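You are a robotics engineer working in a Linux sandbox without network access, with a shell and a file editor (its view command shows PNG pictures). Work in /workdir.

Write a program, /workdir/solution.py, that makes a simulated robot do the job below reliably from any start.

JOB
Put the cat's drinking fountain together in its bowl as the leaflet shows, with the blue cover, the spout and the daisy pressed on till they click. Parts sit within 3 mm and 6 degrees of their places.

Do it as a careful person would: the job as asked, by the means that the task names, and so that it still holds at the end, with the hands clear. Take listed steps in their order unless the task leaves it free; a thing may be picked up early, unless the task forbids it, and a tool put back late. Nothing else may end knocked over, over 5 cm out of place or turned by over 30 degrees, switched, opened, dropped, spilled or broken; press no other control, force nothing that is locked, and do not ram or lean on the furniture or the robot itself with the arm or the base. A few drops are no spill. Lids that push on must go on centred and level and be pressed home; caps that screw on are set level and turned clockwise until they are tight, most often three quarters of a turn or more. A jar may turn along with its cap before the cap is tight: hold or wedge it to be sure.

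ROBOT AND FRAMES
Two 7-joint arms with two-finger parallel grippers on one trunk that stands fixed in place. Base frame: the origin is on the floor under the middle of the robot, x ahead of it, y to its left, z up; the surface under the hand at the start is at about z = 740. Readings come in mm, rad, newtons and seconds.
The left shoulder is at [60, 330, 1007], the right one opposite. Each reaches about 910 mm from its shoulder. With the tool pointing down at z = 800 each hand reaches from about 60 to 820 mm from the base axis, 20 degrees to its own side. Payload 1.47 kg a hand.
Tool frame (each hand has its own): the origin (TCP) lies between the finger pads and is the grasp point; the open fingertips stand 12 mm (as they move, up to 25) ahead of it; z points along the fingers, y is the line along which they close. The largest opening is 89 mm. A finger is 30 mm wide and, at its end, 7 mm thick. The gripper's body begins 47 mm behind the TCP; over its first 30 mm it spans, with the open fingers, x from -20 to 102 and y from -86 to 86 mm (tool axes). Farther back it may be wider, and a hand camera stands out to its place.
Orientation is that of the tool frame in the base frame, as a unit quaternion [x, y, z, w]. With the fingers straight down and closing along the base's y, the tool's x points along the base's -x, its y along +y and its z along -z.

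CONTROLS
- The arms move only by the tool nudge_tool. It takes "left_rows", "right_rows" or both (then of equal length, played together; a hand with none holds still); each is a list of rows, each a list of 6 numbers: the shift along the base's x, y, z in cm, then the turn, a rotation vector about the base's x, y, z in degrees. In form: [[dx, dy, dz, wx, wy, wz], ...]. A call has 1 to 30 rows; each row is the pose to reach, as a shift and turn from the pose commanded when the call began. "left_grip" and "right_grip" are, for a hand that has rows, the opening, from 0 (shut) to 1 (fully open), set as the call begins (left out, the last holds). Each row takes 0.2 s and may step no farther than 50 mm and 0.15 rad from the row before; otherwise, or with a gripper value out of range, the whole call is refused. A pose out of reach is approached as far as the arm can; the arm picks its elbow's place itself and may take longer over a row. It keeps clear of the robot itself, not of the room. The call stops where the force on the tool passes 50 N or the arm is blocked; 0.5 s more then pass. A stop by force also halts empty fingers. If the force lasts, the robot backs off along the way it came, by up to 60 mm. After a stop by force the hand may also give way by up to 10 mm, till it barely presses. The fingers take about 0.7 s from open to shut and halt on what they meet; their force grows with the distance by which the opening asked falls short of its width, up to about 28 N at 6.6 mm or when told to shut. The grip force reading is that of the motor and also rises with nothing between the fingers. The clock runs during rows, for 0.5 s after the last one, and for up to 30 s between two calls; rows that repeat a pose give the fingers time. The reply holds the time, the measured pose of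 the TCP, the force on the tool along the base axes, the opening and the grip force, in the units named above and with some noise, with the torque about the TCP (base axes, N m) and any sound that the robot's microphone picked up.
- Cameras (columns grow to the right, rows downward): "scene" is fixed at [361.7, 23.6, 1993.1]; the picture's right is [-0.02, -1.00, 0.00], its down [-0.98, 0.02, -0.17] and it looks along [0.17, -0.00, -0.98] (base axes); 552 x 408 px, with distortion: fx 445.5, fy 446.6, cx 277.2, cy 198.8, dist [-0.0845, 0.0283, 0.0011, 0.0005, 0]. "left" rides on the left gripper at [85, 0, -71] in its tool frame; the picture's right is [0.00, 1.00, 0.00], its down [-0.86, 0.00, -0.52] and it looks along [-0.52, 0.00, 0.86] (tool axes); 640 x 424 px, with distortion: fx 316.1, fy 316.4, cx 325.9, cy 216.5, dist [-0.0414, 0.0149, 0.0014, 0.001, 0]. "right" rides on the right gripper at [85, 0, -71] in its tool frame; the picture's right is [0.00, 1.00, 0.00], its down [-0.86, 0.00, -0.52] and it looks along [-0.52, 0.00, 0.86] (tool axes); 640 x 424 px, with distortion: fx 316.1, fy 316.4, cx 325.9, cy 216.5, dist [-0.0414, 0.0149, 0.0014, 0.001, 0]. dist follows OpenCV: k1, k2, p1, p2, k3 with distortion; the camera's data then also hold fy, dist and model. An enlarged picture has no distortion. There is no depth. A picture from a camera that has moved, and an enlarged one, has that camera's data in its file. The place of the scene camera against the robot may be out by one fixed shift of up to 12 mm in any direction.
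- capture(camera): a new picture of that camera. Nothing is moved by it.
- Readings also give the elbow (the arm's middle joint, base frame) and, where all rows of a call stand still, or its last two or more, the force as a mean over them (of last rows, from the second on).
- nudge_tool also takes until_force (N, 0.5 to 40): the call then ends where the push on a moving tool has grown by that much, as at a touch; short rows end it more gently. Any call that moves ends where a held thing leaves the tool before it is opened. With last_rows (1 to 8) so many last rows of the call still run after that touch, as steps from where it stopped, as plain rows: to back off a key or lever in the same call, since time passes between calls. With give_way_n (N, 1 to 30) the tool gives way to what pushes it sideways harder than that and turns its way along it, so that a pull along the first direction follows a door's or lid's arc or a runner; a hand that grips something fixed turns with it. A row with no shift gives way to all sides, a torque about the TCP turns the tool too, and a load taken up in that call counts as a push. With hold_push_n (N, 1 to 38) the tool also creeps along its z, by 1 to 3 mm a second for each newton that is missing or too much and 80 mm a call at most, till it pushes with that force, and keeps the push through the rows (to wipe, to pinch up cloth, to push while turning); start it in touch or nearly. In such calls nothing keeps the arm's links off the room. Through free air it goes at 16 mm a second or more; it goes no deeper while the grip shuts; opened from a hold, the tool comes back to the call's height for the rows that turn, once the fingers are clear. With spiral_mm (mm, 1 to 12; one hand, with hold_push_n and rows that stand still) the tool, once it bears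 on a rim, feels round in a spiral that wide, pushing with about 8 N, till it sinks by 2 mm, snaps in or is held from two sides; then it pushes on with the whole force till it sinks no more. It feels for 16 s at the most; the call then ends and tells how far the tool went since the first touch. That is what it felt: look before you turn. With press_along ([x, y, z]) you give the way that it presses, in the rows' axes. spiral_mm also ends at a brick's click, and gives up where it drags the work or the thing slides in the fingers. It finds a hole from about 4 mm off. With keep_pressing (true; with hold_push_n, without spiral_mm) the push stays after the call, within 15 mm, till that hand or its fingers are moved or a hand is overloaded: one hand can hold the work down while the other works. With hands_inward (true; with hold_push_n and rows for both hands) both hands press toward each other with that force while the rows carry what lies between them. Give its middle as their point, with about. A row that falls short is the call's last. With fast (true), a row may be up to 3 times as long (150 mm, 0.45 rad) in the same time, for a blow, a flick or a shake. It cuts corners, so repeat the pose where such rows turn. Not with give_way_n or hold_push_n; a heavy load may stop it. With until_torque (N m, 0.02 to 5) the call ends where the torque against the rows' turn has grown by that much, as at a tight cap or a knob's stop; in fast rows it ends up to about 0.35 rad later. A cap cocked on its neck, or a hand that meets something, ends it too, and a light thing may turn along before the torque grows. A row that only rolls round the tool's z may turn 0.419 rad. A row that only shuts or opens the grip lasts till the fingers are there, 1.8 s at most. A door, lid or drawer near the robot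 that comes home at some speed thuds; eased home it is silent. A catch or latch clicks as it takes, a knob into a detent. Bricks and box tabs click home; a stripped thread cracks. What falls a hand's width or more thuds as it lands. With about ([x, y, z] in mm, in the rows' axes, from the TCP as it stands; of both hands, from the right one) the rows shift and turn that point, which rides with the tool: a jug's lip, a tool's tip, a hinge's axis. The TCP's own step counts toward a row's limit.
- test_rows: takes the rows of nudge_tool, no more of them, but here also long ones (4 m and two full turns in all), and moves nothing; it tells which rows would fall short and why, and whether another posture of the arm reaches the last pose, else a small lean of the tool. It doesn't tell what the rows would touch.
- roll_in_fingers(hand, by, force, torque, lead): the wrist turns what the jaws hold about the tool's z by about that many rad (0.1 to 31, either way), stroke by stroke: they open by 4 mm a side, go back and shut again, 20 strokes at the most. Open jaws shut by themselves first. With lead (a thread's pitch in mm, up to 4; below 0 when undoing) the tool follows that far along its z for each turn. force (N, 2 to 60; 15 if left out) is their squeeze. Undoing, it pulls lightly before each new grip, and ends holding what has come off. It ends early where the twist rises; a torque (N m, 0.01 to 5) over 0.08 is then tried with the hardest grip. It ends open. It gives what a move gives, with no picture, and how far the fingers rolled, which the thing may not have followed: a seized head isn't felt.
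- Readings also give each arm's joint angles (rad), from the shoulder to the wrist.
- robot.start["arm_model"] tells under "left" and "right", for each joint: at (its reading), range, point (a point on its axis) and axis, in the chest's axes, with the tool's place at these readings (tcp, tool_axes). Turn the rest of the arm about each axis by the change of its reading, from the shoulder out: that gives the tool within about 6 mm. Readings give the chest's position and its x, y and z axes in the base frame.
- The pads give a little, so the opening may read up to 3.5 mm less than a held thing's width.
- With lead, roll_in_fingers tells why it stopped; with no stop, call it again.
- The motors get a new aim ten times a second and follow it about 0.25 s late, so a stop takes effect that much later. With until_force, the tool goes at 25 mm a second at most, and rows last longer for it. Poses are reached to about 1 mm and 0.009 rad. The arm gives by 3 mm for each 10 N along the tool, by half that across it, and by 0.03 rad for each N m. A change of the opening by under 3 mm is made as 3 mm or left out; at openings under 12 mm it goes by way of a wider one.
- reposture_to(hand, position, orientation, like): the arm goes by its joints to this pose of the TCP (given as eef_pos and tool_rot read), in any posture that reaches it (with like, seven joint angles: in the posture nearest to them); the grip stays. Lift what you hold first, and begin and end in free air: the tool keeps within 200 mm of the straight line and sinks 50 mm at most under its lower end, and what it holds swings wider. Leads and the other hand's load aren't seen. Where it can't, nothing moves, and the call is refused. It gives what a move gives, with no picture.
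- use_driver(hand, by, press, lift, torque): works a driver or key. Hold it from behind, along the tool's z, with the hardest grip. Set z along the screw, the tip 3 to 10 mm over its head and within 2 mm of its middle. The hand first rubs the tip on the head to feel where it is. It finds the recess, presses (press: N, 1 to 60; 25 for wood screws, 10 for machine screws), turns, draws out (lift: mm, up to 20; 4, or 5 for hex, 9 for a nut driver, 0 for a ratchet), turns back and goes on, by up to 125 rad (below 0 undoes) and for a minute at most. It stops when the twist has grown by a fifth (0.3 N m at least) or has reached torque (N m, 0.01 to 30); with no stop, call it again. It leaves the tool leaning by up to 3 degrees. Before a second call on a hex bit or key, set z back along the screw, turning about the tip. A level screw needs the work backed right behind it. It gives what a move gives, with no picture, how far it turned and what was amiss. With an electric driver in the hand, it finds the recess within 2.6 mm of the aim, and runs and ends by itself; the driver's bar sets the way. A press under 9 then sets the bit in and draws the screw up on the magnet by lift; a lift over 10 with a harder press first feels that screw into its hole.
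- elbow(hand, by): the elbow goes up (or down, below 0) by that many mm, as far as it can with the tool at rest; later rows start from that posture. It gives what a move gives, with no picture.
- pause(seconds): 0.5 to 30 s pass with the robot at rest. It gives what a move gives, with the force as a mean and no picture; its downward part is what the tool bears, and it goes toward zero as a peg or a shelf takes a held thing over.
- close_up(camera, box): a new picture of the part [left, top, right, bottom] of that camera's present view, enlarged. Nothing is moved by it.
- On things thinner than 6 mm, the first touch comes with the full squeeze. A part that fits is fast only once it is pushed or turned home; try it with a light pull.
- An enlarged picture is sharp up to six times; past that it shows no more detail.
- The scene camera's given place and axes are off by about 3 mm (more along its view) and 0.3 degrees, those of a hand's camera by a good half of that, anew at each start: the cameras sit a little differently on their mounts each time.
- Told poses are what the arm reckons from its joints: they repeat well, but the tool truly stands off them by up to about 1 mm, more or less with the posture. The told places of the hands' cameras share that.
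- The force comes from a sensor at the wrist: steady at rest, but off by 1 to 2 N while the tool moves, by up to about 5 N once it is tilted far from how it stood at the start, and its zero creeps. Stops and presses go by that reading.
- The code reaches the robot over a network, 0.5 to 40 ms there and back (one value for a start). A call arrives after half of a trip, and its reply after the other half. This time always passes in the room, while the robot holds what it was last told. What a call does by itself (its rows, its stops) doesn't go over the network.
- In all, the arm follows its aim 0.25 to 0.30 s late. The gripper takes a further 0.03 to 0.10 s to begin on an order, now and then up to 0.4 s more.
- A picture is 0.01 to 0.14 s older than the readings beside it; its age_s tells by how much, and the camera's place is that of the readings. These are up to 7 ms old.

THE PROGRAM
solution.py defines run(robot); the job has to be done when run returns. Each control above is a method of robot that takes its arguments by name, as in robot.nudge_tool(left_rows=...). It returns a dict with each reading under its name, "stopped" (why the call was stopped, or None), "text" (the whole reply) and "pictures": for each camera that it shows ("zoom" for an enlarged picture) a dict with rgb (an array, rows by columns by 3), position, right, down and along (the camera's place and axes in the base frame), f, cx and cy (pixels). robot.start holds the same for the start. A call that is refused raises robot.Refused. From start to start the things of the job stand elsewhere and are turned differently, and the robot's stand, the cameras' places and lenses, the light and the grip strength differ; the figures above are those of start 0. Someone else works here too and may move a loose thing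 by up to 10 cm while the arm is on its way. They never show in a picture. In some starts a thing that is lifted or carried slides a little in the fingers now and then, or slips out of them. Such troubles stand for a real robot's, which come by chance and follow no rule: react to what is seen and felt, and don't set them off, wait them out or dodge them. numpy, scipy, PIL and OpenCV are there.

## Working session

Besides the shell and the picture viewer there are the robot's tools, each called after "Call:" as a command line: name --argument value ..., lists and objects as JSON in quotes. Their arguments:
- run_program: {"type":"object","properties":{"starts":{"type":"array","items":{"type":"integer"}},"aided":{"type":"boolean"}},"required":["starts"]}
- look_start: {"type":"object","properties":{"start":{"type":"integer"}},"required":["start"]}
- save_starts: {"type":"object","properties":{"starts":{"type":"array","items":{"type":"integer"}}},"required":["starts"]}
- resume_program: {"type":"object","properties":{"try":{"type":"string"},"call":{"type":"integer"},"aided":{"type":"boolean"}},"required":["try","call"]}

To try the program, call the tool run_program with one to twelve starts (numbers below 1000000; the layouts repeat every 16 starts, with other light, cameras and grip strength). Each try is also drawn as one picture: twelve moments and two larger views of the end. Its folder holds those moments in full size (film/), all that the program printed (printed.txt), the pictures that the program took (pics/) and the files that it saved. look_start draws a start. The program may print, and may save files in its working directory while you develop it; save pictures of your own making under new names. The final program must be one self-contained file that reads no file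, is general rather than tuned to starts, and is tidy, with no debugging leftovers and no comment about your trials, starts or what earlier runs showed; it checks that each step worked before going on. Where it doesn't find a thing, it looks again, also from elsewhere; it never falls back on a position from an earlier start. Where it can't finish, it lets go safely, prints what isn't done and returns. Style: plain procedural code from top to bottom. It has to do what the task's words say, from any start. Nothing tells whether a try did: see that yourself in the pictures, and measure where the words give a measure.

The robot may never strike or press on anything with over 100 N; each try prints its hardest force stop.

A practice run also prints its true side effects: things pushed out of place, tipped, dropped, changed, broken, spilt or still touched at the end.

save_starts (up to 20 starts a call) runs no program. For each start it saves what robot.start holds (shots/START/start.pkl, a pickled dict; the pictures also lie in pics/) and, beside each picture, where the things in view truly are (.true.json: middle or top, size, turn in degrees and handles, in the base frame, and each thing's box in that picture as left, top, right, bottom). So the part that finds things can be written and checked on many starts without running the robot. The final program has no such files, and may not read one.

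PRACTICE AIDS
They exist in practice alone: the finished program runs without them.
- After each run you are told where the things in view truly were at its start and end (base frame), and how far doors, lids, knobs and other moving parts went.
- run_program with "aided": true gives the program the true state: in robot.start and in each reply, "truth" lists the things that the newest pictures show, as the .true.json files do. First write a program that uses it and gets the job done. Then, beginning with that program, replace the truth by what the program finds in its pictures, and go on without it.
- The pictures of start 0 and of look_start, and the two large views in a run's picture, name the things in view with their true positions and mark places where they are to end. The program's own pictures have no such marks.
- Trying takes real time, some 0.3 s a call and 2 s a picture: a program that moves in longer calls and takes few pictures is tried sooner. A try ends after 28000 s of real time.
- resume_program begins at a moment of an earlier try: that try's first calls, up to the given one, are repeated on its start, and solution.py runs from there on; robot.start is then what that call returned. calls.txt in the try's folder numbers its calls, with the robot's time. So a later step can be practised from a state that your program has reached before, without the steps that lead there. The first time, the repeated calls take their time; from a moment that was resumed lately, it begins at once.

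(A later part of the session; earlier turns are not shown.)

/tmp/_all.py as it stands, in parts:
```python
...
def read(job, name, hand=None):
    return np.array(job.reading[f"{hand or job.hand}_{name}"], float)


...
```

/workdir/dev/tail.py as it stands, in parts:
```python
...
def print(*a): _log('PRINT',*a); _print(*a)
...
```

View /tmp/m.png

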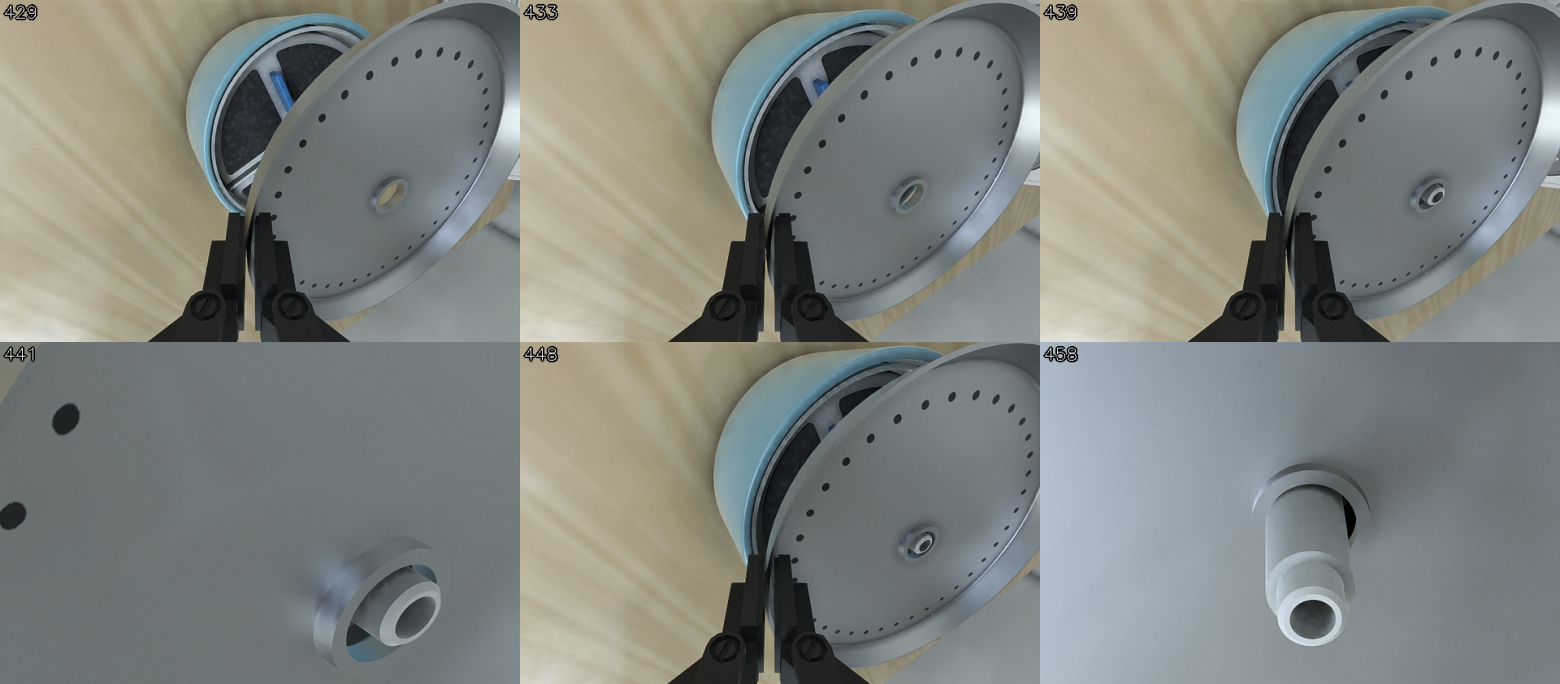

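```bash
cd /workdir; cat > dev/dish_stat.py <<'E'
import glob,re,sys,numpy as np
np.set_printoptions(precision=1,suppress=True,linewidth=200)
def td(l):
    m=re.search(r'true d \[\s*([-\d.]+)\s+([-\d.]+)\s*\]',l); return np.array([float(m[1]),float(m[2])]) if m else None
def mv(l):
    m=re.search(r'moved \[\s*([-\d.]+)\s+([-\d.]+)',l); return np.array([float(m[1]),float(m[2])]) if m else None
part=sys.argv[1]; A=[];B=[];C=[];D=[]
for f in sorted(glob.glob('/workdir/runs/0[2-9]*/log.txt')):
    if f.split('/')[3]<'021': continue
    for seg in open(f).read().split(' PART ')[1:]:
        if not seg.startswith(part) or 'eased' not in seg: continue
        L=seg.split('\n'); k=[i for i,l in enumerate(L) if 'lowered to' in l][0]
        t=[i for i,l in enumerate(L) if ' took ' in l][0]
        held=[td(l) for l in L[t:k] if ' held ' in l]; sp=[l for l in L[t:k] if 'measure spout' in l and td(l) is not None]
        if not sp or held[-1] is None: continue
        prior=td(sp[0])-mv(sp[0]); after=td(sp[-1]); h=held[-1]
        lows=[re.search(r'lowered to ([-\d.]+)',l)[1] for l in L if 'lowered to' in l]
        post=[l for l in L[k:] if ' measure ' in l and td(l) is not None]
        A.append(h-prior);B.append(h-after)
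        print(f.split('/')[3],'held',h,'prior',prior,'tip',after,'n',re.findall(r'n (\d+)',sp[-1])[-1],'| %.1f %.1f'%(np.hypot(*A[-1]),np.hypot(*B[-1])),lows,' '.join(l.split()[2]+str(mv(l))+str(td(l)) for l in post))
for X in (A,B): X=np.array(X); print(len(X),'rms %.2f'%np.sqrt((X**2).sum(1).mean()),'max',np.sort(np.hypot(*X.T))[-4:])
X=(np.array(A)+B)/2; print('half rms %.2f'%np.sqrt((X**2).sum(1).mean()),np.sort(np.hypot(*X.T))[-4:])
E
python3 dev/dish_stat.py dish | tail -48
```

```text
022_start1 held [1.2 0.5] prior [1.7 1.7] tip [1.1 0. ] n 0 | 1.3 0.5 ['0.9'] spout[-0.5  0.9][0.7 0.9] dish[ 0.8 -0.5][1.4 1.4]
022_start2 held [1.4 1. ] prior [0.9 0.8] tip [0.2 0.9] n 0 | 0.5 1.2 ['1.0'] spout[ 0.1 -0.5][0.3 0.4] dish[-1.1  0.5][0.2 0.9]
022_start7 held [0.8 1.3] prior [1.  1.3] tip [ 0.9 -0.6] n 0 | 0.2 1.9 ['0.0'] spout[-0.1  0.8][0.8 0.3] dish[-0.  -0.7][0.8 0.5]
023_start10 held [-0.3  2.6] prior [0.2 1.5] tip [ 0.7 -0. ] n 0 | 1.2 2.8 ['1.4'] spout[-0.1 -1.2][ 0.6 -0.3] dish[ 0.4 -1. ][ 1.1 -0.3]
023_start11 held [0.6 1.2] prior [1.6 2. ] tip [ 2.2 -0.2] n 0 | 1.3 2.1 ['0.4'] spout[-1.4 -0. ][-0.3 -0.3] dish[ 1.6 -0.1][1.2 1.6]
023_start13 held [0.3 0.9] prior [0.4 1.2] tip [-0.2  0.8] n 0 | 0.3 0.5 ['0.3'] spout[0.1 0.4][-0.1  1.2] dish[-0.  -0.2][-0.1  1. ]
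023_start15 held [1.  0.1] prior [0.3 1.3] tip [ 0.5 -0.3] n 0 | 1.4 0.6 ['0.2'] spout[-0.3  0.9][0.2 0.6] dish[ 0.6 -0.8][0.8 0.8]
023_start3 held [1.4 0.5] prior [0.9 0.2] tip [-0.4  1. ] n 0 | 0.6 1.9 ['-0.1'] spout[ 0.9 -0.8][0.5 0.1] dish[0.6 1.4][1.1 0.5]
023_start6 held [ 1.1 -0.3] prior [ 1.4 -0.1] tip [ 2.  -1.4] n 0 | 0.4 1.4 ['0.7'] spout[-0.7  0.5][ 1.3 -0.9] dish[ 1.  -0.1][ 1.3 -1. ]
023_start8 held [ 1.1 -0.3] prior [ 2.7 -0.4] tip [1.4 0.6] n 0 | 1.6 0.9 ['0.2'] spout[-0.5 -1. ][ 0.9 -0.4] dish[0.6 0.8][1.5 0.3]
023_start9 held [-0.4  1.2] prior [0.4 1.5] tip [-0.7  1.5] n 0 | 0.9 0.4 ['-0.1'] spout[ 0.8 -1. ][0.1 0.5] dish[ 0.4 -0.1][0.5 0.3]
024_start1 held [0.8 0.5] prior [1.2 0.8] tip [ 1.4 -0.2] n 0 | 0.5 0.9 ['1.0'] spout[-0.7  0.8][0.7 0.6] dish[0.7 0. ][1.3 0.6]
024_start2 held [0.5 0.1] prior [0.4 1.6] tip [-0.1  0. ] n 0 | 1.5 0.6 ['0.4'] spout[0.  0.5][-0.1  0.6] dish[1.2 0.2][ 0.2 -0.2]
024_start4 held [0.2 0.9] prior [0.7 0.3] tip [ 1.  -0.7] n 0 | 0.8 1.8 ['0.1'] spout[-0.4 -0.1][ 0.6 -0.8] dish[ 1.1 -0.9][ 0.7 -0.7]
024_start8 held [ 0.6 -0.7] prior [ 2.5 -0.7] tip [ 0.6 -0.2] n 0 | 1.9 0.5 ['0.8'] spout[ 0.4 -0.7][ 1.  -0.9] dish[0.2 1. ][ 1.3 -0.9]
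026_start6 held [ 1.  -0.5] prior [ 1. -1.] tip [ 0.2 -0.5] n 0 | 0.5 0.8 ['0.4'] spout[ 0.9 -0.9][ 1.1 -1.4] dish[0.2 0.3][ 1.3 -1.2]
030_start100 held [-0.7  2.9] prior [-1.1  0.8] tip [-0.2  0.5] n 0 | 2.1 2.5 ['21.5', '1.9'] spout[ 1.2 -1.5][1.  0.1] dish[ 0.9 -1.4][ 1.9 -0.3]
030_start101 held [0.5 1.1] prior [ 1.3 -0.7] tip [ 0.9 -0.7] n 0 | 2.0 1.8 ['0.8'] spout[-0.1  1. ][0.8 0.3] dish[ 0.7 -1.2][0.5 1.1]
030_start102 held [2.  0.2] prior [1.8 0.2] tip [ 0.7 -1.6] n 0 | 0.2 2.2 ['1.0'] spout[0.4 0.9][ 1.1 -0.7] dish[-0.1 -0.7][ 1.  -0.5]
030_start103 held [0.4 1.8] prior [-1.6  2.8] tip [-0.   0.5] n 0 | 2.2 1.4 ['0.2'] spout[-0.2  0.7][-0.2  1.2] dish[ 0.5 -0.8][0.3 1.3]
031_start104 held [0.1 1.8] prior [0.6 0. ] tip [0.6 0.4] n 0 | 1.9 1.5 ['1.1'] spout[-0.3  0.7][0.3 1.1] dish[1.4 0.1][0.6 1.1]
031_start110 held [1.4 0.2] prior [ 1.2 -0.8] tip [ 1.  -1.2] n 0 | 1.0 1.5 ['0.6'] spout[-0.6  0.7][ 0.4 -0.5] dish[ 1.4 -0.1][0.7 0.3]
032_start107 held [ 2.2 -3. ] prior [-0.9 -1.2] tip [1.1 0.3] n 0 | 3.6 3.5 ['-2.1'] spout[0.2 1.7][1.3 0. ] dish[-0.2  0.5][ 1.  -0.5]
033_start109 held [ 0.6 -0.1] prior [-1.3  1.3] tip [0.7 0.7] n 0 | 2.4 0.8 ['-1.3'] spout[-0.4 -0.2][0.3 0.5] dish[-0.3  0.6][0.1 1.1]
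034_start113 held [0.4 2.2] prior [0.4 0.4] tip [1.1 1.2] n 0 | 1.8 1.2 ['1.5'] spout[ 0.2 -0.3][1.3 0.9] dish[ 0.8 -0.8][1.1 1. ]
034_start114 held [0.9 0.6] prior [-0.1  1.7] tip [ 0.1 -0.2] n 0 | 1.5 1.1 ['0.5'] spout[-0.3  0.8][-0.2  0.6] dish[ 0.9 -0.5][0.7 1.1]
034_start115 held [ 0.7 -0.1] prior [ 0.1 -0.3] tip [ 0.3 -0.5] n 0 | 0.6 0.6 ['0.4'] spout[-0.4  0.9][-0.1  0.4] dish[ 0.  -0.3][-0.1  0.1]
034_start120 held [ 1.4 -0.6] prior [2.7 0.4] tip [ 3.2 -1.7] n 0 | 1.6 2.1 ['0.6'] spout[-1.9  1.2][ 1.3 -0.5] dish[ 0.7 -0.6][ 0.9 -0.2]
034_start121 held [-0.1  1.3] prior [-0.2  1.1] tip [0.8 0.4] n 0 | 0.2 1.3 ['1.1'] spout[-0.5  0.6][0.2 0.9] dish[ 1.3 -0.2][0.5 0.7]
034_start122 held [-0.8  1.9] prior [0.4 0.5] tip [ 0.9 -0.5] n 0 | 1.8 2.9 ['22.8', '2.0'] spout[-0.3 -4.6][-0.4 -2.1] dish[ 1.4 -0. ][ 0.  -1.1]
034_start123 held [1.3 1.3] prior [1.  0.9] tip [0.  2.1] n 0 | 0.5 1.5 ['0.4'] spout[ 0.9 -1.3][1.  0.7] dish[-0.5  1. ][1.2 0.6]
036_start2001 held [0.4 0.5] prior [ 0.6 -0.5] tip [ 1.6 -2. ] n 0 | 1.0 2.8 ['0.7'] spout[-0.8  0.7][ 0.8 -0.3] dish[ 1.  -0.5][0.7 0.2]
036_start2003 held [ 0.7 -0.2] prior [0.8 0. ] tip [ 0.5 -0.2] n 0 | 0.2 0.2 ['-0.1'] spout[-0.2  0.2][0.2 0. ] dish[-0.6 -0.9][-0.3  0.2]
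041_start2001 held [1.3 0.2] prior [1.2 0.3] tip [ 2.3 -1.3] n 0 | 0.1 1.8 ['1.5'] spout[-1.8  0.5][0.5 0.2] dish[ 1.7 -0.1][0.2 0. ]
041_start2002 held [1.3 0. ] prior [1.4 0. ] tip [ 1.1 -0.9] n 0 | 0.1 0.9 ['0.0'] spout[-0.4  0.8][ 0.8 -0.1] dish[ 0.5 -0.4][1.  0.5]
041_start3006 held [-0.3  1.8] prior [-1.   1.6] tip [0.2 0.5] n 0 | 0.7 1.4 ['1.8'] spout[-0.6 -0.4][-0.3  0.1] dish[ 0.9 -0.9][0.5 1.1]
041_start3039 held [0.6 0.6] prior [-1.2  0.9] tip [ 0.1 -0.5] n 0 | 1.8 1.2 ['0.4'] spout[-0.1  1. ][0.  0.5] dish[ 0.6 -0.3][0.6 1.1]
041_start3044 held [0.6 2.4] prior [ 1.9 -0.2] tip [ 1.4 -0.6] n 0 | 2.9 3.1 ['20.7', '2.5'] spout[-1.  -1.3][-0.6 -1.9] dish[ 0.9 -0.9][ 0.4 -1.8]
041_start3047 held [-0.2  0.9] prior [-0.8  0.5] tip [ 1.  -0.2] n 0 | 0.7 1.6 ['1.8'] spout[-1.   0.5][-0.   0.2] dish[ 0.5 -1. ][-0.5  0.2]
041_start3049 held [0.4 1.1] prior [-0.6  1.4] tip [0.8 1.1] n 0 | 1.0 0.4 ['-0.0'] spout[-0.4  0.3][0.4 1.4] dish[1.1 0.1][0.3 1.4]
041_start3056 held [0.1 0.2] prior [-0.8  1.1] tip [ 0.2 -1.1] n 0 | 1.3 1.3 ['0.3'] spout[-0.4  1. ][-0.2 -0.1] dish[ 0.6 -0.1][0.4 0.8]
41 rms 1.42 max [2.2 2.4 2.9 3.6]
41 rms 1.66 max [2.8 2.9 3.1 3.5]
half rms 1.33 [2.3 2.4 3.  3.3]
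```

```bash
cd /workdir; for r in 030_start100 034_start122 041_start3044 023_start10 041_start3006; do echo == $r; sed -n '/PART dish/,/PART daisy/p' runs/$r/log.txt | grep -v "PART\|survey\|view" | tail -19 | sed 's/#[0-9]* q \([0-9.]*\) n [0-9]* /\1 /g; s/  */ /g' | cut -c1-190 | grep -v "reply" ; done
```

```text
== 030_start100
 653 plan 0.5s dish right final grip 0 w 4 13 [ 746.6 -346. 769.3] beta -14 tilt 22 far 595 -> [631. 97. 830.]
 668 measure tray 0.94 [630.4 102.1 800. ] yaw 90.3 lean 0.0 moved [-1. 3.4 0. ] | true d [-0.6 2.1] z 800.0 yaw -90.0 tilt 0
 673 measure dish 0.95 [ 770.1 -246.1 740.2] yaw -0.0 lean 0.1 moved [-2.6 2.7 0.2] | true d [1.1 1.9] z 740.0 yaw 64.0 tilt 0
 673 plan 0.5s dish right final grip 1 w 4 13 [ 719.8 -159. 769.6] beta 15 tilt 22 far 587 -> [630. 101. 830.]
 684 measure dish 0.70 [ 769.9 -246.7 740. ] yaw -0.0 lean 0.0 moved [-0.2 -0.6 0. ] | true d [0.9 1.3] z 740.0 yaw 64.0 tilt 0
 693 took dish gap 4.3 in hand [ 0.6 82.3 64. ]
 700 held 0.85 0.85 0.85 moved [-0.6 -0.5 0.6] [0.3 0.1 0.3] gap 4.3 | true d [0.8 0.9] z 892.0 yaw 64.0 tilt 0
 708 held 0.70 0.79 0.78 moved [ 0.8 -0.9 -0.5] [ 0.8 0.8 -0.1] gap 4.3 | true d [-0.9 2.1] z 915.0 yaw 94.0 tilt 1
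 716 held 0.76 0.76 0.76 moved [ 0.1 -0.2 0.2] [ 0.1 0. -0. ] gap 4.3 | true d [-0.9 2.6] z 876.0 yaw 94.0 tilt 1
 722 held 0.76 0.76 0.76 moved [ 0.1 -0.1 0.1] [ 0.1 -0. -0. ] gap 4.3 | true d [-0.7 2.9] z 861.0 yaw 94.0 tilt 1
 726 measure spout 0.86 [630.8 100.5 793.1] yaw 15.3 lean 0.0 moved [ 0.9 -0.3 0.1] | true d [-0.2 0.5] z 793.0 yaw -91.0 tilt 0
 734 lowered to 21.5 off [-0.2 -0.3] F [-0.2 1.1 0.6]
 736 held 0.77 0.74 0.74 moved [-0.1 0.1 -0.5] [-0.1 -0.4 -0.1] gap 4.3 | true d [-1.3 3.3] z 850.0 yaw 94.0 tilt 2
 748 lowered to 1.9 off [-0.6 0.5] F [0.2 1.5 0.9]
 748 eased True 1.9
 766 measure spout 0.88 [632. 99.1 793. ] yaw 15.3 lean 0.0 moved [ 1.2 -1.5 0. ] | true d [1. 0.1] z 793.0 yaw -91.0 tilt 0
 767 measure dish 0.88 [632.9 97.7 830.2] yaw 30.3 lean 0.4 moved [ 0.9 -1.4 0.2] | true d [ 1.9 -0.3] z 830.0 yaw 94.0 tilt 0
== 034_start122
 556 plan 0.4s dish right final grip 1 w 4 13 [ 671. -187.4 769.3] beta 2 tilt 22 far 555 -> [629. 98. 830.]
 571 measure tray 0.93 [629.4 101.9 800.2] yaw 91.2 lean 0.0 moved [0.1 3.1 0.2] | true d [-0.5 1.9] z 800.0 yaw 91.0 tilt 0
 575 measure dish 0.80 [ 695.8 -281.9 740. ] yaw 0.0 lean 0.0 moved [-1.2 2.6 0. ] | true d [0.8 1.1] z 740.0 yaw -167.0 tilt 0
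 575 plan 0.3s dish right final grip 1 w 4 13 [ 669.8 -184.8 769.4] beta 2 tilt 22 far 555 -> [629. 102. 830.]
 583 measure dish 0.71 [ 695.7 -282.3 740.2] yaw 0.0 lean 0.0 moved [-0.1 -0.4 0.2] | true d [0.7 0.7] z 740.0 yaw -167.0 tilt 0
 589 took dish gap 4.5 in hand [ 0.3 82.3 65.7]
 596 held 0.82 0.81 0.81 moved [ 1. -0.6 0.2] [ 0.3 0.4 -0.3] gap 4.8 | true d [0.8 0.9] z 890.0 yaw -167.0 tilt 0
 604 held 0.73 0.76 0.76 moved [ 0.5 -0.5 0.1] [ 0.4 0.5 -0.1] gap 4.8 | true d [0.6 1.3] z 913.0 yaw -121.0 tilt 1
 610 held 0.72 0.75 0.75 moved [ 0.1 -0.4 -0.1] [ 0.3 0. -0. ] gap 4.8 | true d [0.2 1.8] z 875.0 yaw -121.0 tilt 1
 614 held 0.72 0.76 0.76 moved [ 0.1 -0.3 -0.1] [ 0.2 0.1 -0. ] gap 4.8 | true d [-0.8 1.9] z 862.0 yaw -121.0 tilt 0
 617 measure spout 0.92 [630. 100.5 793.1] yaw 1.1 lean 0.0 moved [ 0.5 -1. 0.1] | true d [ 0.9 -0.5] z 793.0 yaw -85.0 tilt 0
 625 lowered to 22.8 off [0.6 0.6] F [ 0.3 -0.9 -1.4]
 627 held 0.29 0.78 0.77 moved [ 0.2 3.2 -6.9] [-4.6 0.1 -0. ] gap 4.5 | true d [-0.7 2.2] z 852.0 yaw -121.0 tilt 5
 638 lowered to 2.0 off [ 0.5 -1.5] F [ 1.4 -2. -1.2]
 638 eased True 2.0
 656 measure spout 0.76 [629.6 95.9 793. ] yaw 1.1 lean 0.0 moved [-0.3 -4.6 0. ] | true d [-0.4 -2.1] z 794.0 yaw -85.0 tilt 2
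 657 measure dish 0.88 [631.1 95.8 830.2] yaw 46.1 lean 0.2 moved [ 1.4 -0. 0.2] | true d [ 0. -1.1] z 830.0 yaw -122.0 tilt 0
== 041_start3044
 899 PRINT Setback: the dish is no longer where it was.
 908 plan 0.5s dish right final grip 1 w 4 13 [ 686.9 -117.6 769.3] beta 11 tilt 22 far 574 -> [631. 101. 830.]
 916 measure dish 0.84 0.84 [ 738.5 -201.8 740.4] yaw -0.0 lean 0.2 moved [1.3 3. 0.4] | true d [1.4 1.2] z 740.0 yaw 65.0 tilt 0
 916 plan 0.4s dish right final grip 1 w 4 13 [ 688.1 -114.8 770. ] beta 11 tilt 22 far 576 -> [631. 101. 830.]
 925 measure dish 0.72 [ 738.4 -202.7 740.5] yaw -0.0 lean 0.1 moved [-0.1 -0.9 0.5] | true d [1.4 0.3] z 740.0 yaw 65.0 tilt 0
 931 took dish gap 4.0 in hand [-0.5 82.3 64.4]
 937 held 0.82 0.82 0.82 moved [ 0.4 -0.8 1.3] [ 0.9 0.1 -0.2] gap 4.0 | true d [1.1 0.5] z 887.0 yaw 65.0 tilt 1
 946 held 0.62 0.73 0.73 moved [ 0.8 -1. -0.5] [ 0.8 0.7 -0.1] gap 4.3 | true d [0.4 2.1] z 913.0 yaw 95.0 tilt 1
 953 held 0.68 0.69 0.69 moved [ 0. -0.3 0.1] [ 0.2 -0. -0. ] gap 4.3 | true d [0.7 2.7] z 873.0 yaw 94.0 tilt 1
 959 held 0.65 0.66 0.66 moved [ 0. -0.1 0. ] [ 0.1 -0. -0. ] gap 4.3 | true d [0.6 2.4] z 860.0 yaw 94.0 tilt 1
 962 measure spout 0.87 [630.4 100.4 793.1] yaw 14.9 lean 0.0 moved [-0.5 -0.4 0.1] | true d [ 1.4 -0.6] z 793.0 yaw -102.0 tilt 0
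 966 lowered to 20.7 off [-0. 0.4] F [ 0.6 -1.3 0.3]
 968 held 0.24 0.73 0.73 moved [ 0.1 4.2 -8. ] [-6. 0.4 0.1] gap 4.0 | true d [0.3 2.3] z 847.0 yaw 94.0 tilt 7
 978 lowered to 2.5 off [-1.1 0.6] F [ 1. -0.9 0.3]
 978 eased True 2.5
 996 measure spout 0.77 [629.5 99.1 793. ] yaw 14.9 lean 0.0 moved [-1. -1.3 -0. ] | true d [-0.6 -1.9] z 793.0 yaw -102.0 tilt 0
 997 measure dish 0.85 [630.3 98.2 829.9] yaw 29.9 lean 0.1 moved [ 0.9 -0.9 -0.1] | true d [ 0.4 -1.8] z 830.0 yaw 95.0 tilt 0
== 023_start10
 600 plan 32.7s dish right final grip 1 [ 670.4 -186.3 769.3] beta 2 tilt 22 far 555 -> [630.4 99.6 830. ]
 638 measure tray 0.95 [630.6 100.9 800.1] yaw 90.5 lean 0.0 moved [-0.3 1.8 0.1] | true d [-0.4 0.9] z 800.0 yaw 91.0 tilt 0
 642 measure dish 0.84 [ 696.5 -282.1 740. ] yaw -0.0 lean 0.0 moved [ 0. 1.4 -0. ] | true d [1.5 0.9] z 740.0 yaw -167.0 tilt 0
 642 plan 51.4s dish right final grip 1 [ 670.4 -185. 769.3] beta 2 tilt 22 far 556 -> [630.1 101.5 830. ]
 676 measure dish 0.71 [ 696.2 -282.3 740. ] yaw -0.0 lean 0.1 moved [-0.3 -0.1 0. ] | true d [1.2 0.7] z 740.0 yaw -167.0 tilt 0
 681 took dish gap 4.8 in hand [-0.1 82.3 65.3]
 688 held 0.84 0.83 0.84 moved [ 1.2 -0.6 -0.1] [ 0. 0.4 -0.4] gap 4.8 | true d [0.9 0.2] z 892.0 yaw -166.0 tilt 0
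 696 held 0.64 0.77 0.77 moved [ 0.7 -1. -0.7] [ 0.8 0.6 -0.1] gap 4.8 | true d [0.1 2.1] z 914.0 yaw -122.0 tilt 1
 706 held 0.74 0.75 0.75 moved [-0. -0.2 0.2] [ 0.2 -0. -0. ] gap 4.8 | true d [-0.1 2.7] z 876.0 yaw -122.0 tilt 1
 710 held 0.72 0.73 0.72 moved [ 0. -0.1 0.1] [ 0.1 0. -0. ] gap 4.8 | true d [-0.3 2.6] z 861.0 yaw -122.0 tilt 1
 714 measure spout 0.93 [630.7 100. 793.1] yaw 0.7 lean 0.0 moved [ 0.5 -1.5 0.1] | true d [ 0.7 -0. ] z 793.0 yaw -96.0 tilt 0
 726 lowered to 1.4 off [-0.8 0.1] F [ 0. -0.4 0. ]
 726 eased True 1.4
 743 measure spout 0.90 [630.6 98.7 793. ] yaw 0.7 lean 0.1 moved [-0.1 -1.2 -0. ] | true d [ 0.6 -0.3] z 793.0 yaw -96.0 tilt 1
 744 measure dish 0.85 [631. 97.7 829.9] yaw 45.7 lean 0.1 moved [ 0.4 -1. -0.1] | true d [ 1.1 -0.3] z 830.0 yaw -122.0 tilt 0
== 041_start3006
 703 plan 0.3s dish right final grip 1 w 4 13 [ 716.3 -275. 769.4] beta 10 tilt 22 far 573 -> [630. 51. 830.]
 717 measure tray 0.94 [630.3 51.1 799.9] yaw -88.0 lean 0.0 moved [-0.9 1.7 -0.1] | true d [0.3 1.1] z 800.0 yaw 92.0 tilt 0
 722 measure dish 0.82 [ 742.4 -374.1 740. ] yaw -0.0 lean 0.0 moved [ 0. -1.9 -0. ] | true d [0.4 0.9] z 740.0 yaw 20.0 tilt 0
 722 plan 0.3s dish right final grip 1 w 4 13 [ 716.3 -276.9 769.4] beta 10 tilt 22 far 572 -> [629. 53. 830.]
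 730 measure dish 0.77 [ 742.5 -374.4 740.1] yaw -0.0 lean 0.0 moved [ 0.1 -0.4 0.1] | true d [0.5 0.6] z 740.0 yaw 20.0 tilt 0
 736 took dish gap 4.1 in hand [ 0.6 82.3 65.4]
 743 held 0.76 0.76 0.76 moved [-1. -1.1 1.5] [ 1.1 -0. 0.5] gap 4.1 | true d [ 1.2 -0.3] z 887.0 yaw 19.0 tilt 1
 752 held 0.64 0.72 0.72 moved [ 0.8 -1. -0.6] [ 0.9 0.7 -0.1] gap 4.4 | true d [0.4 1.8] z 914.0 yaw 66.0 tilt 1
 761 held 0.70 0.70 0.70 moved [-0. -0.2 0.1] [ 0.2 -0.1 -0. ] gap 4.4 | true d [0.4 1.7] z 876.0 yaw 66.0 tilt 1
 767 held 0.66 0.66 0.66 moved [ 0.1 -0.2 0.1] [ 0.1 -0. -0. ] gap 4.4 | true d [-0.3 1.8] z 861.0 yaw 66.0 tilt 1
 770 measure spout 0.84 [630.2 51.5 793. ] yaw 16.7 lean 0.0 moved [ 1.2 -1.1 -0. ] | true d [0.2 0.5] z 793.0 yaw -103.0 tilt 0
 782 lowered to 1.8 off [-0.1 -0.6] F [0.1 0.5 0.1]
 782 eased True 1.8
 791 measure spout 0.89 [629.7 51.1 793. ] yaw 16.7 lean 0.0 moved [-0.6 -0.4 0. ] | true d [-0.3 0.1] z 793.0 yaw -103.0 tilt 0
 792 measure dish 0.69 [630.5 50.2 830.1] yaw 46.7 lean 0.3 moved [ 0.9 -0.9 0.1] | true d [0.5 1.1] z 830.0 yaw 66.0 tilt 0
```

```bash
cd /workdir && ls && wc -l src/*.py && cat src/g_job.py
```

```text
__pycache__
dev
keep
pics
runs
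shots
solution.py
src
start0
  215 src/a_geometry.py
  172 src/b_models.py
  229 src/c_vision.py
  148 src/d_spot.py
  262 src/e_motion.py
  202 src/f_plan.py
  516 src/g_job.py
 1744 total


# ---------------------------------------------------------------- finding the parts

def leaflet(room):
    """The leaflet behind the parts, as steps that lean away from its foot."""
    rows, columns = np.nonzero(room[:300, 230:-230])
    if len(rows) < 500:
        return []
    foot, ends = 1020 - rows.max(), 450 - np.array([columns.max(), columns.min()])
    half = (ends[1] - ends[0]) / 2
    steps = [box(LIGHT, 0.55 * z, 200, -half, half, z, z + 30) for z in range(0, 270, 30)]
    model = shape(steps, [line((0, -half, 0), (200, half, 270))])
    return [(model, frame([foot, ends.mean(), TABLE]))]


def scene_view(job):
    """A plan view from the scene camera, with the arms out of its way."""
    park(job)
    eye = camera_pose(job.lenses["scene"])
    tiles = [enlarged(job, "scene", eye, grid(185 * X, 225 * Y, 1, 1) + [x, y, TABLE])
             for x in (470, 820) for y in (-430, 0, 430)]
    return plan_view([as_picture(tile, shifted(camera_pose(tile), job.scene_shift))
                      for tile in tiles])


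def hand_view(job, hand, eye):
    """A plan view from a hand's camera that swivels about this place, without the fingers."""
    use(job, hand)
    tiles = []
    for tilt in (0, 36):
        tool = turned(upright_tool(eye, 0), -tilt * Y)
        travel(job, shifted(tool, eye - (tool @ job.mounts[hand])[:3, 3]), 88)
        note(job, job.robot.pause(seconds=0.5))
        tiles += [as_picture(close_up(job, hand, [left, 0, left + 384, 254]),
                             tool_pose(job) @ job.mounts[hand]) for left in (0, 256)]
    return plan_view(tiles)


def survey(job):
    """Find every loose thing. Once one went missing, they may lie tipped.

    The scene camera will do if it looks down on the table and shows them all; else the hands
    look. A thing that none of them shows is still taken to lie where it lay.
    """
    ways = {name: rests(model)[:None if job.last_seen else 1] for name, model in MODELS.items()}
    poses = {}
    if job.scene_fit:
        poses, room = spot_things([scene_view(job)], ways, job.poses, job.placed)
    if len(poses) < len(MODELS):
        job.scene_fit &= bool(job.placed)
        views = [hand_view(job, hand, np.array([x, y * SIDE[hand], 1250]))
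                 for hand in SIDE for x, y in ((620, 280), (540, -20))]
        poses, room = spot_things(views, ways, job.poses, job.placed)
    job.poses |= poses
    if len(poses) == len(MODELS) or not job.room:
        job.room = leaflet(room)


def measure(job, name, reach, span=0, tilt=0.1, others_too=False):
    """Measure a resting thing with the hand camera; None if it isn't seen there.

    Little of it in sight allows only a small search. With others_too it may rest another
    way, and that way wins which explains the most edges.
    """
    model, pose = MODELS[name], job.poses[name]
    pictures = [look(job, name, edge_points(model, pose),
                     reach + 2 + others_too * model["height"] / 3)]
    if in_sight(job, name) < 100 and not others_too:
        reach = min(reach, 1.5)
    fits = [locate(pictures, model, pose, reach, span, tilt)]
    if others_too and (fits[0][1] < 0.7 or name in job.last_seen):
        for rest in rests(model):
            shift = (middle_of(model, pose) - middle_of(model, rest)) * [1, 1, 0]
            fits.append(locate(pictures, model, shifted(rest, shift), reach, 180, 2))
    good = [((share - 0.48) * len(outline(pictures[0], model, seen)[0]), seen)
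            for seen, share in fits if share > 0.48]
    return max(good, key=first, default=(0, None))[1]


def levelled(pose, height):
    return frame([*pose[:2, 3], height], bearing(pose[:, 0]) * Z)


def measure_stack(job, name, reach, span=0):
    """Measure a thing that is in place, and move all that is in place with it.

    Returns that move, or None if the thing isn't seen.
    """
    before, seen = job.poses[name], measure(job, name, reach, span)
    if seen is None:
        return None
    change = levelled(seen, before[2, 3]) @ inverse(before)
    for other in job.placed:
        job.poses[other] = change @ job.poses[other]
    job.measured_by = job.hand
    return change


def hover(job, point, height, gap, hands=SIDE, turns=range(-90, 91, 15)):
    """Bring a hand over a point; returns the tool's pose with the fingertips on that point."""
    options = []
    for hand in hands:
        now, outward = wrist(hand, tool_pose(job, hand)), bearing(point - shoulder(hand))
        for turn in turns:
            for tilt in range(0, 49, 8):
                tool = turned(upright_tool(point, outward + turn), tilt * heading(outward - 90))
                tool = backed(tool, tip(gap))
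                cost = posture_cost(hand, tool, 8) + tilt / 2 + (hand != job.hand)
                options.append((cost + abs(turn - now) / 100, hand, tool))
    cost, hand, tool = min(options, key=first)
    if cost == np.inf:
        raise RuntimeError("a thing lies out of reach")
    use(job, hand)
    travel(job, raised(hand, tool, height), gap)
    return tool


def search_round(job, name, place):
    """Look round a place from two sides with a hand camera, for a thing that lies anyhow."""
    pictures = []
    for turn in (-50, 50):
        hover(job, place, 120, 88, turns=[turn])
        pictures.append(look(job, name, [place], 100 + MODELS[name]["radius"] / 2))
    pose, agree = locate_fallen(pictures, MODELS[name], place, obstacles(job, name))
    if agree > 0.5:
        job.poses[name] = pose


def find(job, name):
    """Find a thing from high over the table, or else from close by, place after place."""
    survey(job)
    last = job.last_seen.get(name, FAR * Z)
    if name in job.poses and length(middle_of(MODELS[name], job.poses[name]) - last) > 15:
        return
    job.poses.pop(name, None)
    bowl = job.poses["bowl"][:3, 3] if job.placed else FAR * Y
    table = [np.array([x, y, TABLE]) for x in (420, 590, 760) for y in range(-425, 426, 170)]
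    for place in [last, bowl, *sorted(table, key=lambda place: length(place - last))]:
        if length(place) < FAR:
            height = 60 if length((place - bowl)[:2]) < 70 else 15
            attempt(job, search_round, name, np.r_[place[:2], TABLE + height])
        if name in job.poses:
            return
    raise LookupError(f"the {name} can't be found")


def find_bowl(job):
    """Measure the bowl with a hand camera, and by it how far the scene camera is out."""
    rough = job.poses["bowl"]
    hover(job, apply(rough, 90 * Z), 75, 88)
    pose = measure(job, "bowl", 20, 90)
    if pose is None:
        miss(job, "bowl", "isn't where it was seen")
    job.scene_shift = (pose - rough)[:3, 3] * [1, 1, 0]
    job.poses = {name: shifted(old, job.scene_shift) for name, old in job.poses.items()}
    job.room = [(model, shifted(old, job.scene_shift)) for model, old in job.room]
    job.poses["bowl"], job.measured_by = levelled(pose, TABLE), job.hand
    job.placed.append("bowl")


def find_stack(job, hand):
    """Measure the bowl, or what covers it, with this hand; it may have been moved."""
    name = [name for name in ("bowl", "tray", "dish") if name in job.placed][-1]
    for height, reach, span in ((75, 5, 0), (160, 110, 0), (75, 8, 90)):
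        hover(job, apply(job.poses["bowl"], 90 * Z), height, 88, [hand])
        if measure_stack(job, name, reach, span) is not None and reach < 10:
            return
    job.measured_by = None
    raise RuntimeError("the bowl can't be found")


# ---------------------------------------------------------------- taking a part

def plan_for(job, name):
    """A move to the part's seat if that is due and one move does it, else to a better place.

    There it is to rest as upright as it can. If no grip of its own fits, it is moved as it lies.
    """
    model, pose = MODELS[name], job.poses[name]
    plan = name == list(MODELS)[len(job.placed)] and plan_move(job, name, seats(job, name))
    for anyhow in (False, True):
        for rest in sorted(rests(model), key=lambda rest: abs(lean(rest) - anyhow * lean(pose))):
            plan = plan or plan_move(
                job, name, free_places(job, name, middle_of(model, pose), rest), anyhow)
    if not plan:
        miss(job, name, "can't be taken where it seems to lie")
    return plan


def shut_in_by(job, name):
    """A later part that can be taken now, but no more once this one is in place."""
    after = SimpleNamespace(**vars(job))
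    after.poses = job.poses | {name: seats(job, name).poses[0]}
    for other in job.poses:
        if other not in job.placed + [name] and not can_take(after, other) and can_take(job, other):
            return other


def see_again(job, name, reach, span):
    flat = lean(job.poses[name]) < 2 and job.poses[name][2, 3] < TABLE + 3
    if flat:
        job.poses[name] = levelled(job.poses[name], TABLE)
    pose = measure(job, name, reach, span, 0.1 if flat else 2, others_too=span > 90)
    if pose is None:
        miss(job, name, "is no longer where it was")
    job.poses[name] = pose


def squeezed(model, in_hand, factor):
    """The model of a soft part that is narrowed by this factor between the fingers."""
    way, edges = in_hand[1, :3], model["edges"].copy()
    for columns in (slice(0, 3), slice(3, 6)):
        edges[:, columns] += min(0, factor - 1) * np.outer(edges[:, columns] @ way, way)
    return dict(model, edges=edges)


def take(job, name):
    """Go to a part, measure it, and grip it. Returns the plan that this was done by."""
    model = MODELS[name]
    for reach, span in ((24 if name in job.last_seen else 14, 180), (4, 4)):
        plan = plan_for(job, name)
        hold = inverse(job.poses[name]) @ plan.tool
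        if plan.hand != job.measured_by and not plan.aside:
            find_stack(job, plan.hand)
        use(job, plan.hand)
        travel(job, backed(plan.tool, 30), plan.grip["open"])
        if reach < 10:
            job.tried.append(plan.tool)
            approach(job, backed(plan.tool, 30))
        see_again(job, name, reach, span)
    tool = job.poses[name] @ hold
    settle(job, backed(tool, 30))
    glide(job, tool, 2, until_force=4)
    if length((tool_pose(job) - tool)[:3, 3]) > 2.5:
        glide(job, backed(tool, 30))
        raise RuntimeError(f"the fingers met something beside the {name}")
    set_gap(job, plan.grip["ask"])
    if not max(1, plan.grip["ask"] - 4) < read(job, "finger_gap") < plan.grip["open"] - 3:
        set_gap(job, plan.grip["open"])
        glide(job, backed(tool, 30))
        raise RuntimeError(f"the fingers missed the {name}")
    in_hand = inverse(tool_pose(job)) @ job.poses[name]
    in_hand[1, 3] = inverse(hold)[1, 3]
    job.held, job.tried = SimpleNamespace(name=name, model=model, pose=in_hand, grip=plan.grip), []
    return plan


def measure_held(job):
    """See how the part sits in the fingers; it may have slid, swung or drooped."""
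    held, model = job.held, job.held.model
    pictures = [look(job, held.name, edge_points(model, tool_pose(job) @ held.pose), 8)]
    if len(outline(pictures[0], model, tool_pose(job) @ held.pose)[0]) < 30:
        return
    if model.get("soft"):
        model = squeezed(model, held.pose, read(job, "finger_gap") / (held.grip["width"] - 1.6))
    tool = tool_pose(job)
    expected, across = tool @ held.pose, tool[:3, 1]
    level = unit(np.cross(Z, across))
    axes = np.array([level, across, np.cross(level, across)]).T
    pivot = apply(inverse(held.pose), (tip(held.grip["width"]) - held.grip["depth"]) * Z)
    droop = 5 if abs(middle_of(model, held.pose)[1]) > 50 else 1
    pose, share = fit(pictures, model, expected, [0.8, 0.3, 0.5, 0.6 * droop, 2, 0.8], expected,
                      axes, pivot)
    swung = [turned(expected, axes @ [3 * sag, swing, 0], apply(expected, pivot))
             for sag in range(1 - droop, droop) for swing in sorted(range(-24, 25, 2), key=abs)]
    slid = search_edges(pictures, model, swung, grid(axes[:, 0], axes[:, 2], 9, 1), 1)
    for reach in (2.5, 1.5):
        slid, better = fit(pictures, model, slid, [1.2, 0.3, 4, droop, 8, 0.8], expected,
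                           axes, pivot, reach)
    if better > share + 0.08:
        pose, share = slid, better
    if share < 0.35:
        raise RuntimeError(f"the {held.name} doesn't sit in the fingers as it should")
    held.pose = inverse(tool) @ pose


# ---------------------------------------------------------------- putting it down

def choose_goal(job, goals):
    held = job.held
    choice = puttings(job, job.hand, held.name, inverse(held.pose), held.grip["open"], goals)
    return cheapest(choice)[1]


def carrying(job, goal, height=0):
    """The tool's pose that has the held part this high over the goal."""
    return shifted(goal, height * Z) @ inverse(job.held.pose)


def height_over(job, goal):
    middle = job.held.model["middle"]
    return (apply(tool_pose(job) @ job.held.pose, middle) - apply(goal, middle))[2]


def lower(job, goal, below):
    """Lower the held part gently till it touches; returns how high over the goal it is."""
    glide(job, carrying(job, goal, -below), 1, until_force=3)
    return height_over(job, goal)


def let_go(job):
    held, job.held = job.held, None
    job.poses[held.name] = tool_pose(job) @ held.pose
    set_gap(job, held.grip["open"])
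    glide(job, backed(tool_pose(job), 30), 6)


def set_down(job, goal):
    """Stand the held part on the table."""
    name = job.held.name
    travel(job, carrying(job, goal))
    glide(job, carrying(job, goal, 12), 5, until_force=5)
    lower(job, goal, 8)
    let_go(job)
    job.poses[name] = goal


def line_up(job, goal, reach):
    """Measure the held part and what it goes on, and return the goal moved to suit."""
    measure_held(job)
    base = job.held.model["on"][0]
    change = measure_stack(job, base, reach) if in_sight(job, base) >= 15 else None
    if change is None and reach > 2 and in_sight(job, base) >= 100:
        job.measured_by = None
        raise RuntimeError("the bowl is no longer where it was")
    return goal if change is None else change @ goal


def ease_in(job, goal):
    """Lower the held part onto its seat, feeling round where it catches. Tells if it is down."""
    model, aim, height = job.held.model, goal, height_over(job, goal)
    for angle in range(0, 1000, 137):
        settle(job, carrying(job, aim, height), 0.3)
        free, start, height = read(job, "force"), height, lower(job, aim, 2)
        if height > model["slack"] and model.get("tight"):
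            send(job, np.zeros((2, 6)), hold_push_n=8, spiral_mm=2, press_along=[0, 0, -1])
            height = height_over(job, goal)
        if height < model["slack"]:
            return True
        side = (read(job, "force") - free) * [1, 1, 0]
        if length(side) > 0.8 and not model.get("tight"):
            aim = shifted(aim, 0.7 * unit(side))
        elif start - height < 4:
            aim = shifted(goal, 1.5 * heading(angle))
        height += 3
        glide(job, shifted(tool_pose(job), 3 * Z))
        measure_held(job)
    return False


def put_in(job, goal):
    """Carry the held part to its seat, ease it in and let go."""
    name, entry = job.held.name, job.held.model["entry"]
    travel(job, carrying(job, goal, entry + 45))
    goal = line_up(job, goal, 4)
    for height in [entry + 7] + [entry - 7] * (entry > 30):
        settle(job, carrying(job, goal, height_over(job, goal)))
        approach(job, carrying(job, goal, height))
        goal = line_up(job, goal, 1.5)
    if not ease_in(job, goal):
        raise RuntimeError(f"the {name} doesn't go into its place")
    let_go(job)
    job.poses[name] = goal


def press(job, tool, clicks):
    """Press with the fingertips till so many parts have clicked, or the force is at its limit.

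    The arm gives way outward as it pushes, so each step also draws it in and undoes
    the drift and the side force of the last one.
    """
    approach(job, shifted(tool, 6 * Z))
    settle(job, shifted(tool, 6 * Z))
    free = read(job, "force")
    glide(job, shifted(tool, -3 * Z), 0.7, until_force=2)
    inward, sent = unit((shoulder(job.hand) - tool[:3, 3]) * [1, 1, 0]), np.zeros(6)
    for _ in range(30):
        now, force = tool_pose(job), read(job, "force") - free
        if job.clicks >= clicks or force[2] > 42:
            break
        down = 2.5 if force[2] < 36 else 1.5
        aside = ((tool - now)[:3, 3] + 0.25 * force) * [1, 1, 0]
        row = np.r_[np.clip(aside, -2, 2) + down * (0.45 * inward - Z), turn_between(now, tool) / 2]
        sent += row
        if not send(job, [row / 2, row, row, row]):
            break
    send(job, [(np.r_[3 * Z, 0, 0, 0] - sent) * k / 8 for k in range(1, 9)])
    glide(job, shifted(tool_pose(job), 25 * Z))


def in_place(job, name):
    """Whether the part, as last measured, sits in its seat."""
    model, pose = MODELS[name], job.poses[name]
    for seat in seats(job, name).poses:
        off = middle_of(model, pose) - middle_of(model, seat)
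        turn = length(turn_between(seat, pose))
        if not model["period"] or model.get("spins"):
            turn = lean(pose)
        if length(off[:2]) < 2.6 and abs(off[2]) < 3 and turn < 5:
            return True
    return False


def check_seat(job, name):
    """Look whether the part sits in its place, and click it home if it is one that clicks."""
    model, base = MODELS[name], MODELS[name]["on"][-1]
    level, gap = model.get("press", (model["height"], 70))
    top = apply(job.poses[name], model["middle"] * [1, 1, 0] + level * Z)
    tool = hover(job, top, 100 if model["wide"] else 55, max(gap, 50))
    change = measure_stack(job, base, 4) if in_sight(job, base) >= 15 else None
    if change is not None:
        job.poses[name] = change @ job.poses[name]
    seen = measure(job, name, 5, 30, tilt=2)
    if seen is None:
        miss(job, name, "isn't in its place")
    job.poses[name] = seen
    if not in_place(job, name):
        raise RuntimeError(f"the {name} sits askew")
    job.poses[name] = levelled(seen, TABLE + model["seat"])
    job.placed.append(name)
    clicks = sum("press" in MODELS[other] for other in job.placed)
    for _ in range(3):
        if "press" in model and job.clicks < clicks:
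            set_gap(job, gap)
            tool[:3, 3] = apply(job.poses[name], level * Z)
            press(job, backed(tool, tip(gap)), clicks)


def put_aside(job):
    """Set the held part down on the table, as nearly upright as the hand can."""
    held = job.held
    near = middle_of(held.model, tool_pose(job) @ held.pose)
    for rest in sorted(rests(held.model), key=lean):
        goal = choose_goal(job, free_places(job, held.name, near, rest))
        if goal is not None:
            return set_down(job, goal)
    now = tool_pose(job) @ held.pose
    set_down(job, shifted(now, (TABLE - undersides(held.model, now)[:, 2].min()) * Z))


def fit_part(job, name):
    """One go at a part: to its seat, or to a place from which it can get there."""
    if job.held:
        put_aside(job)
    for other in MODELS:
        if other not in job.poses:
            find(job, other)
    if name == "bowl":
        return find_bowl(job)
    if in_place(job, name):
        return check_seat(job, name)
    name = shut_in_by(job, name) or name
    plan = take(job, name)
    travel(job, tool_pose(job))
    measure_held(job)
    goal = None if plan.aside else choose_goal(job, seats(job, name))
    if goal is None:
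        put_aside(job)
    else:
        put_in(job, goal)
        check_seat(job, name)


# ---------------------------------------------------------------- the job

def new_job(robot):
    job = SimpleNamespace(robot=robot, reading=robot.start, lenses=robot.start["pictures"],
                          mounts={}, poses={}, last_seen={}, placed=[], room=[], tried=[], clicks=0,
                          hand=None, held=None, measured_by=None, scene_shift=np.zeros(3))
    for hand in SIDE:
        job.mounts[hand] = inverse(tool_pose(job, hand)) @ camera_pose(job.lenses[hand])
    job.scene_fit = job.lenses["scene"]["along"][2] < -0.85
    return job


def get_ready(job, hand):
    """Bring an arm into a known posture and measure its camera."""
    use(job, hand)
    unwind(job)
    calibrate(job, hand)


def attempt(job, step, *arguments):
    """Do a step, and report it if it goes wrong."""
    try:
        step(job, *arguments)
    except (RuntimeError, ValueError, job.robot.Refused) as trouble:
        print(f"Setback: {trouble}.")


def assemble(job):
    """Fit the parts in the leaflet's order, each with several goes, up to one that fails."""
    for name in MODELS:
        for _ in range(14):
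            if name not in job.placed:
                attempt(job, fit_part, name)
        if name not in job.placed:
            raise LookupError(f"the {name} didn't get into its place")


def run(robot):
    job = new_job(robot)
    for hand in SIDE:
        attempt(job, get_ready, hand)
    try:
        assemble(job)
    except LookupError as trouble:
        print(f"Giving up: {trouble}.")
    if job.held:
        attempt(job, put_aside)
    attempt(job, park)
    undone = [f"the {name} is not in place" for name in MODELS if name not in job.placed]
    if job.clicks < sum("press" in MODELS[name] for name in job.placed):
        undone.append("not every click was heard")
    print("Not done: " + "; ".join(undone) + "." if undone else "The fountain is together.")
```

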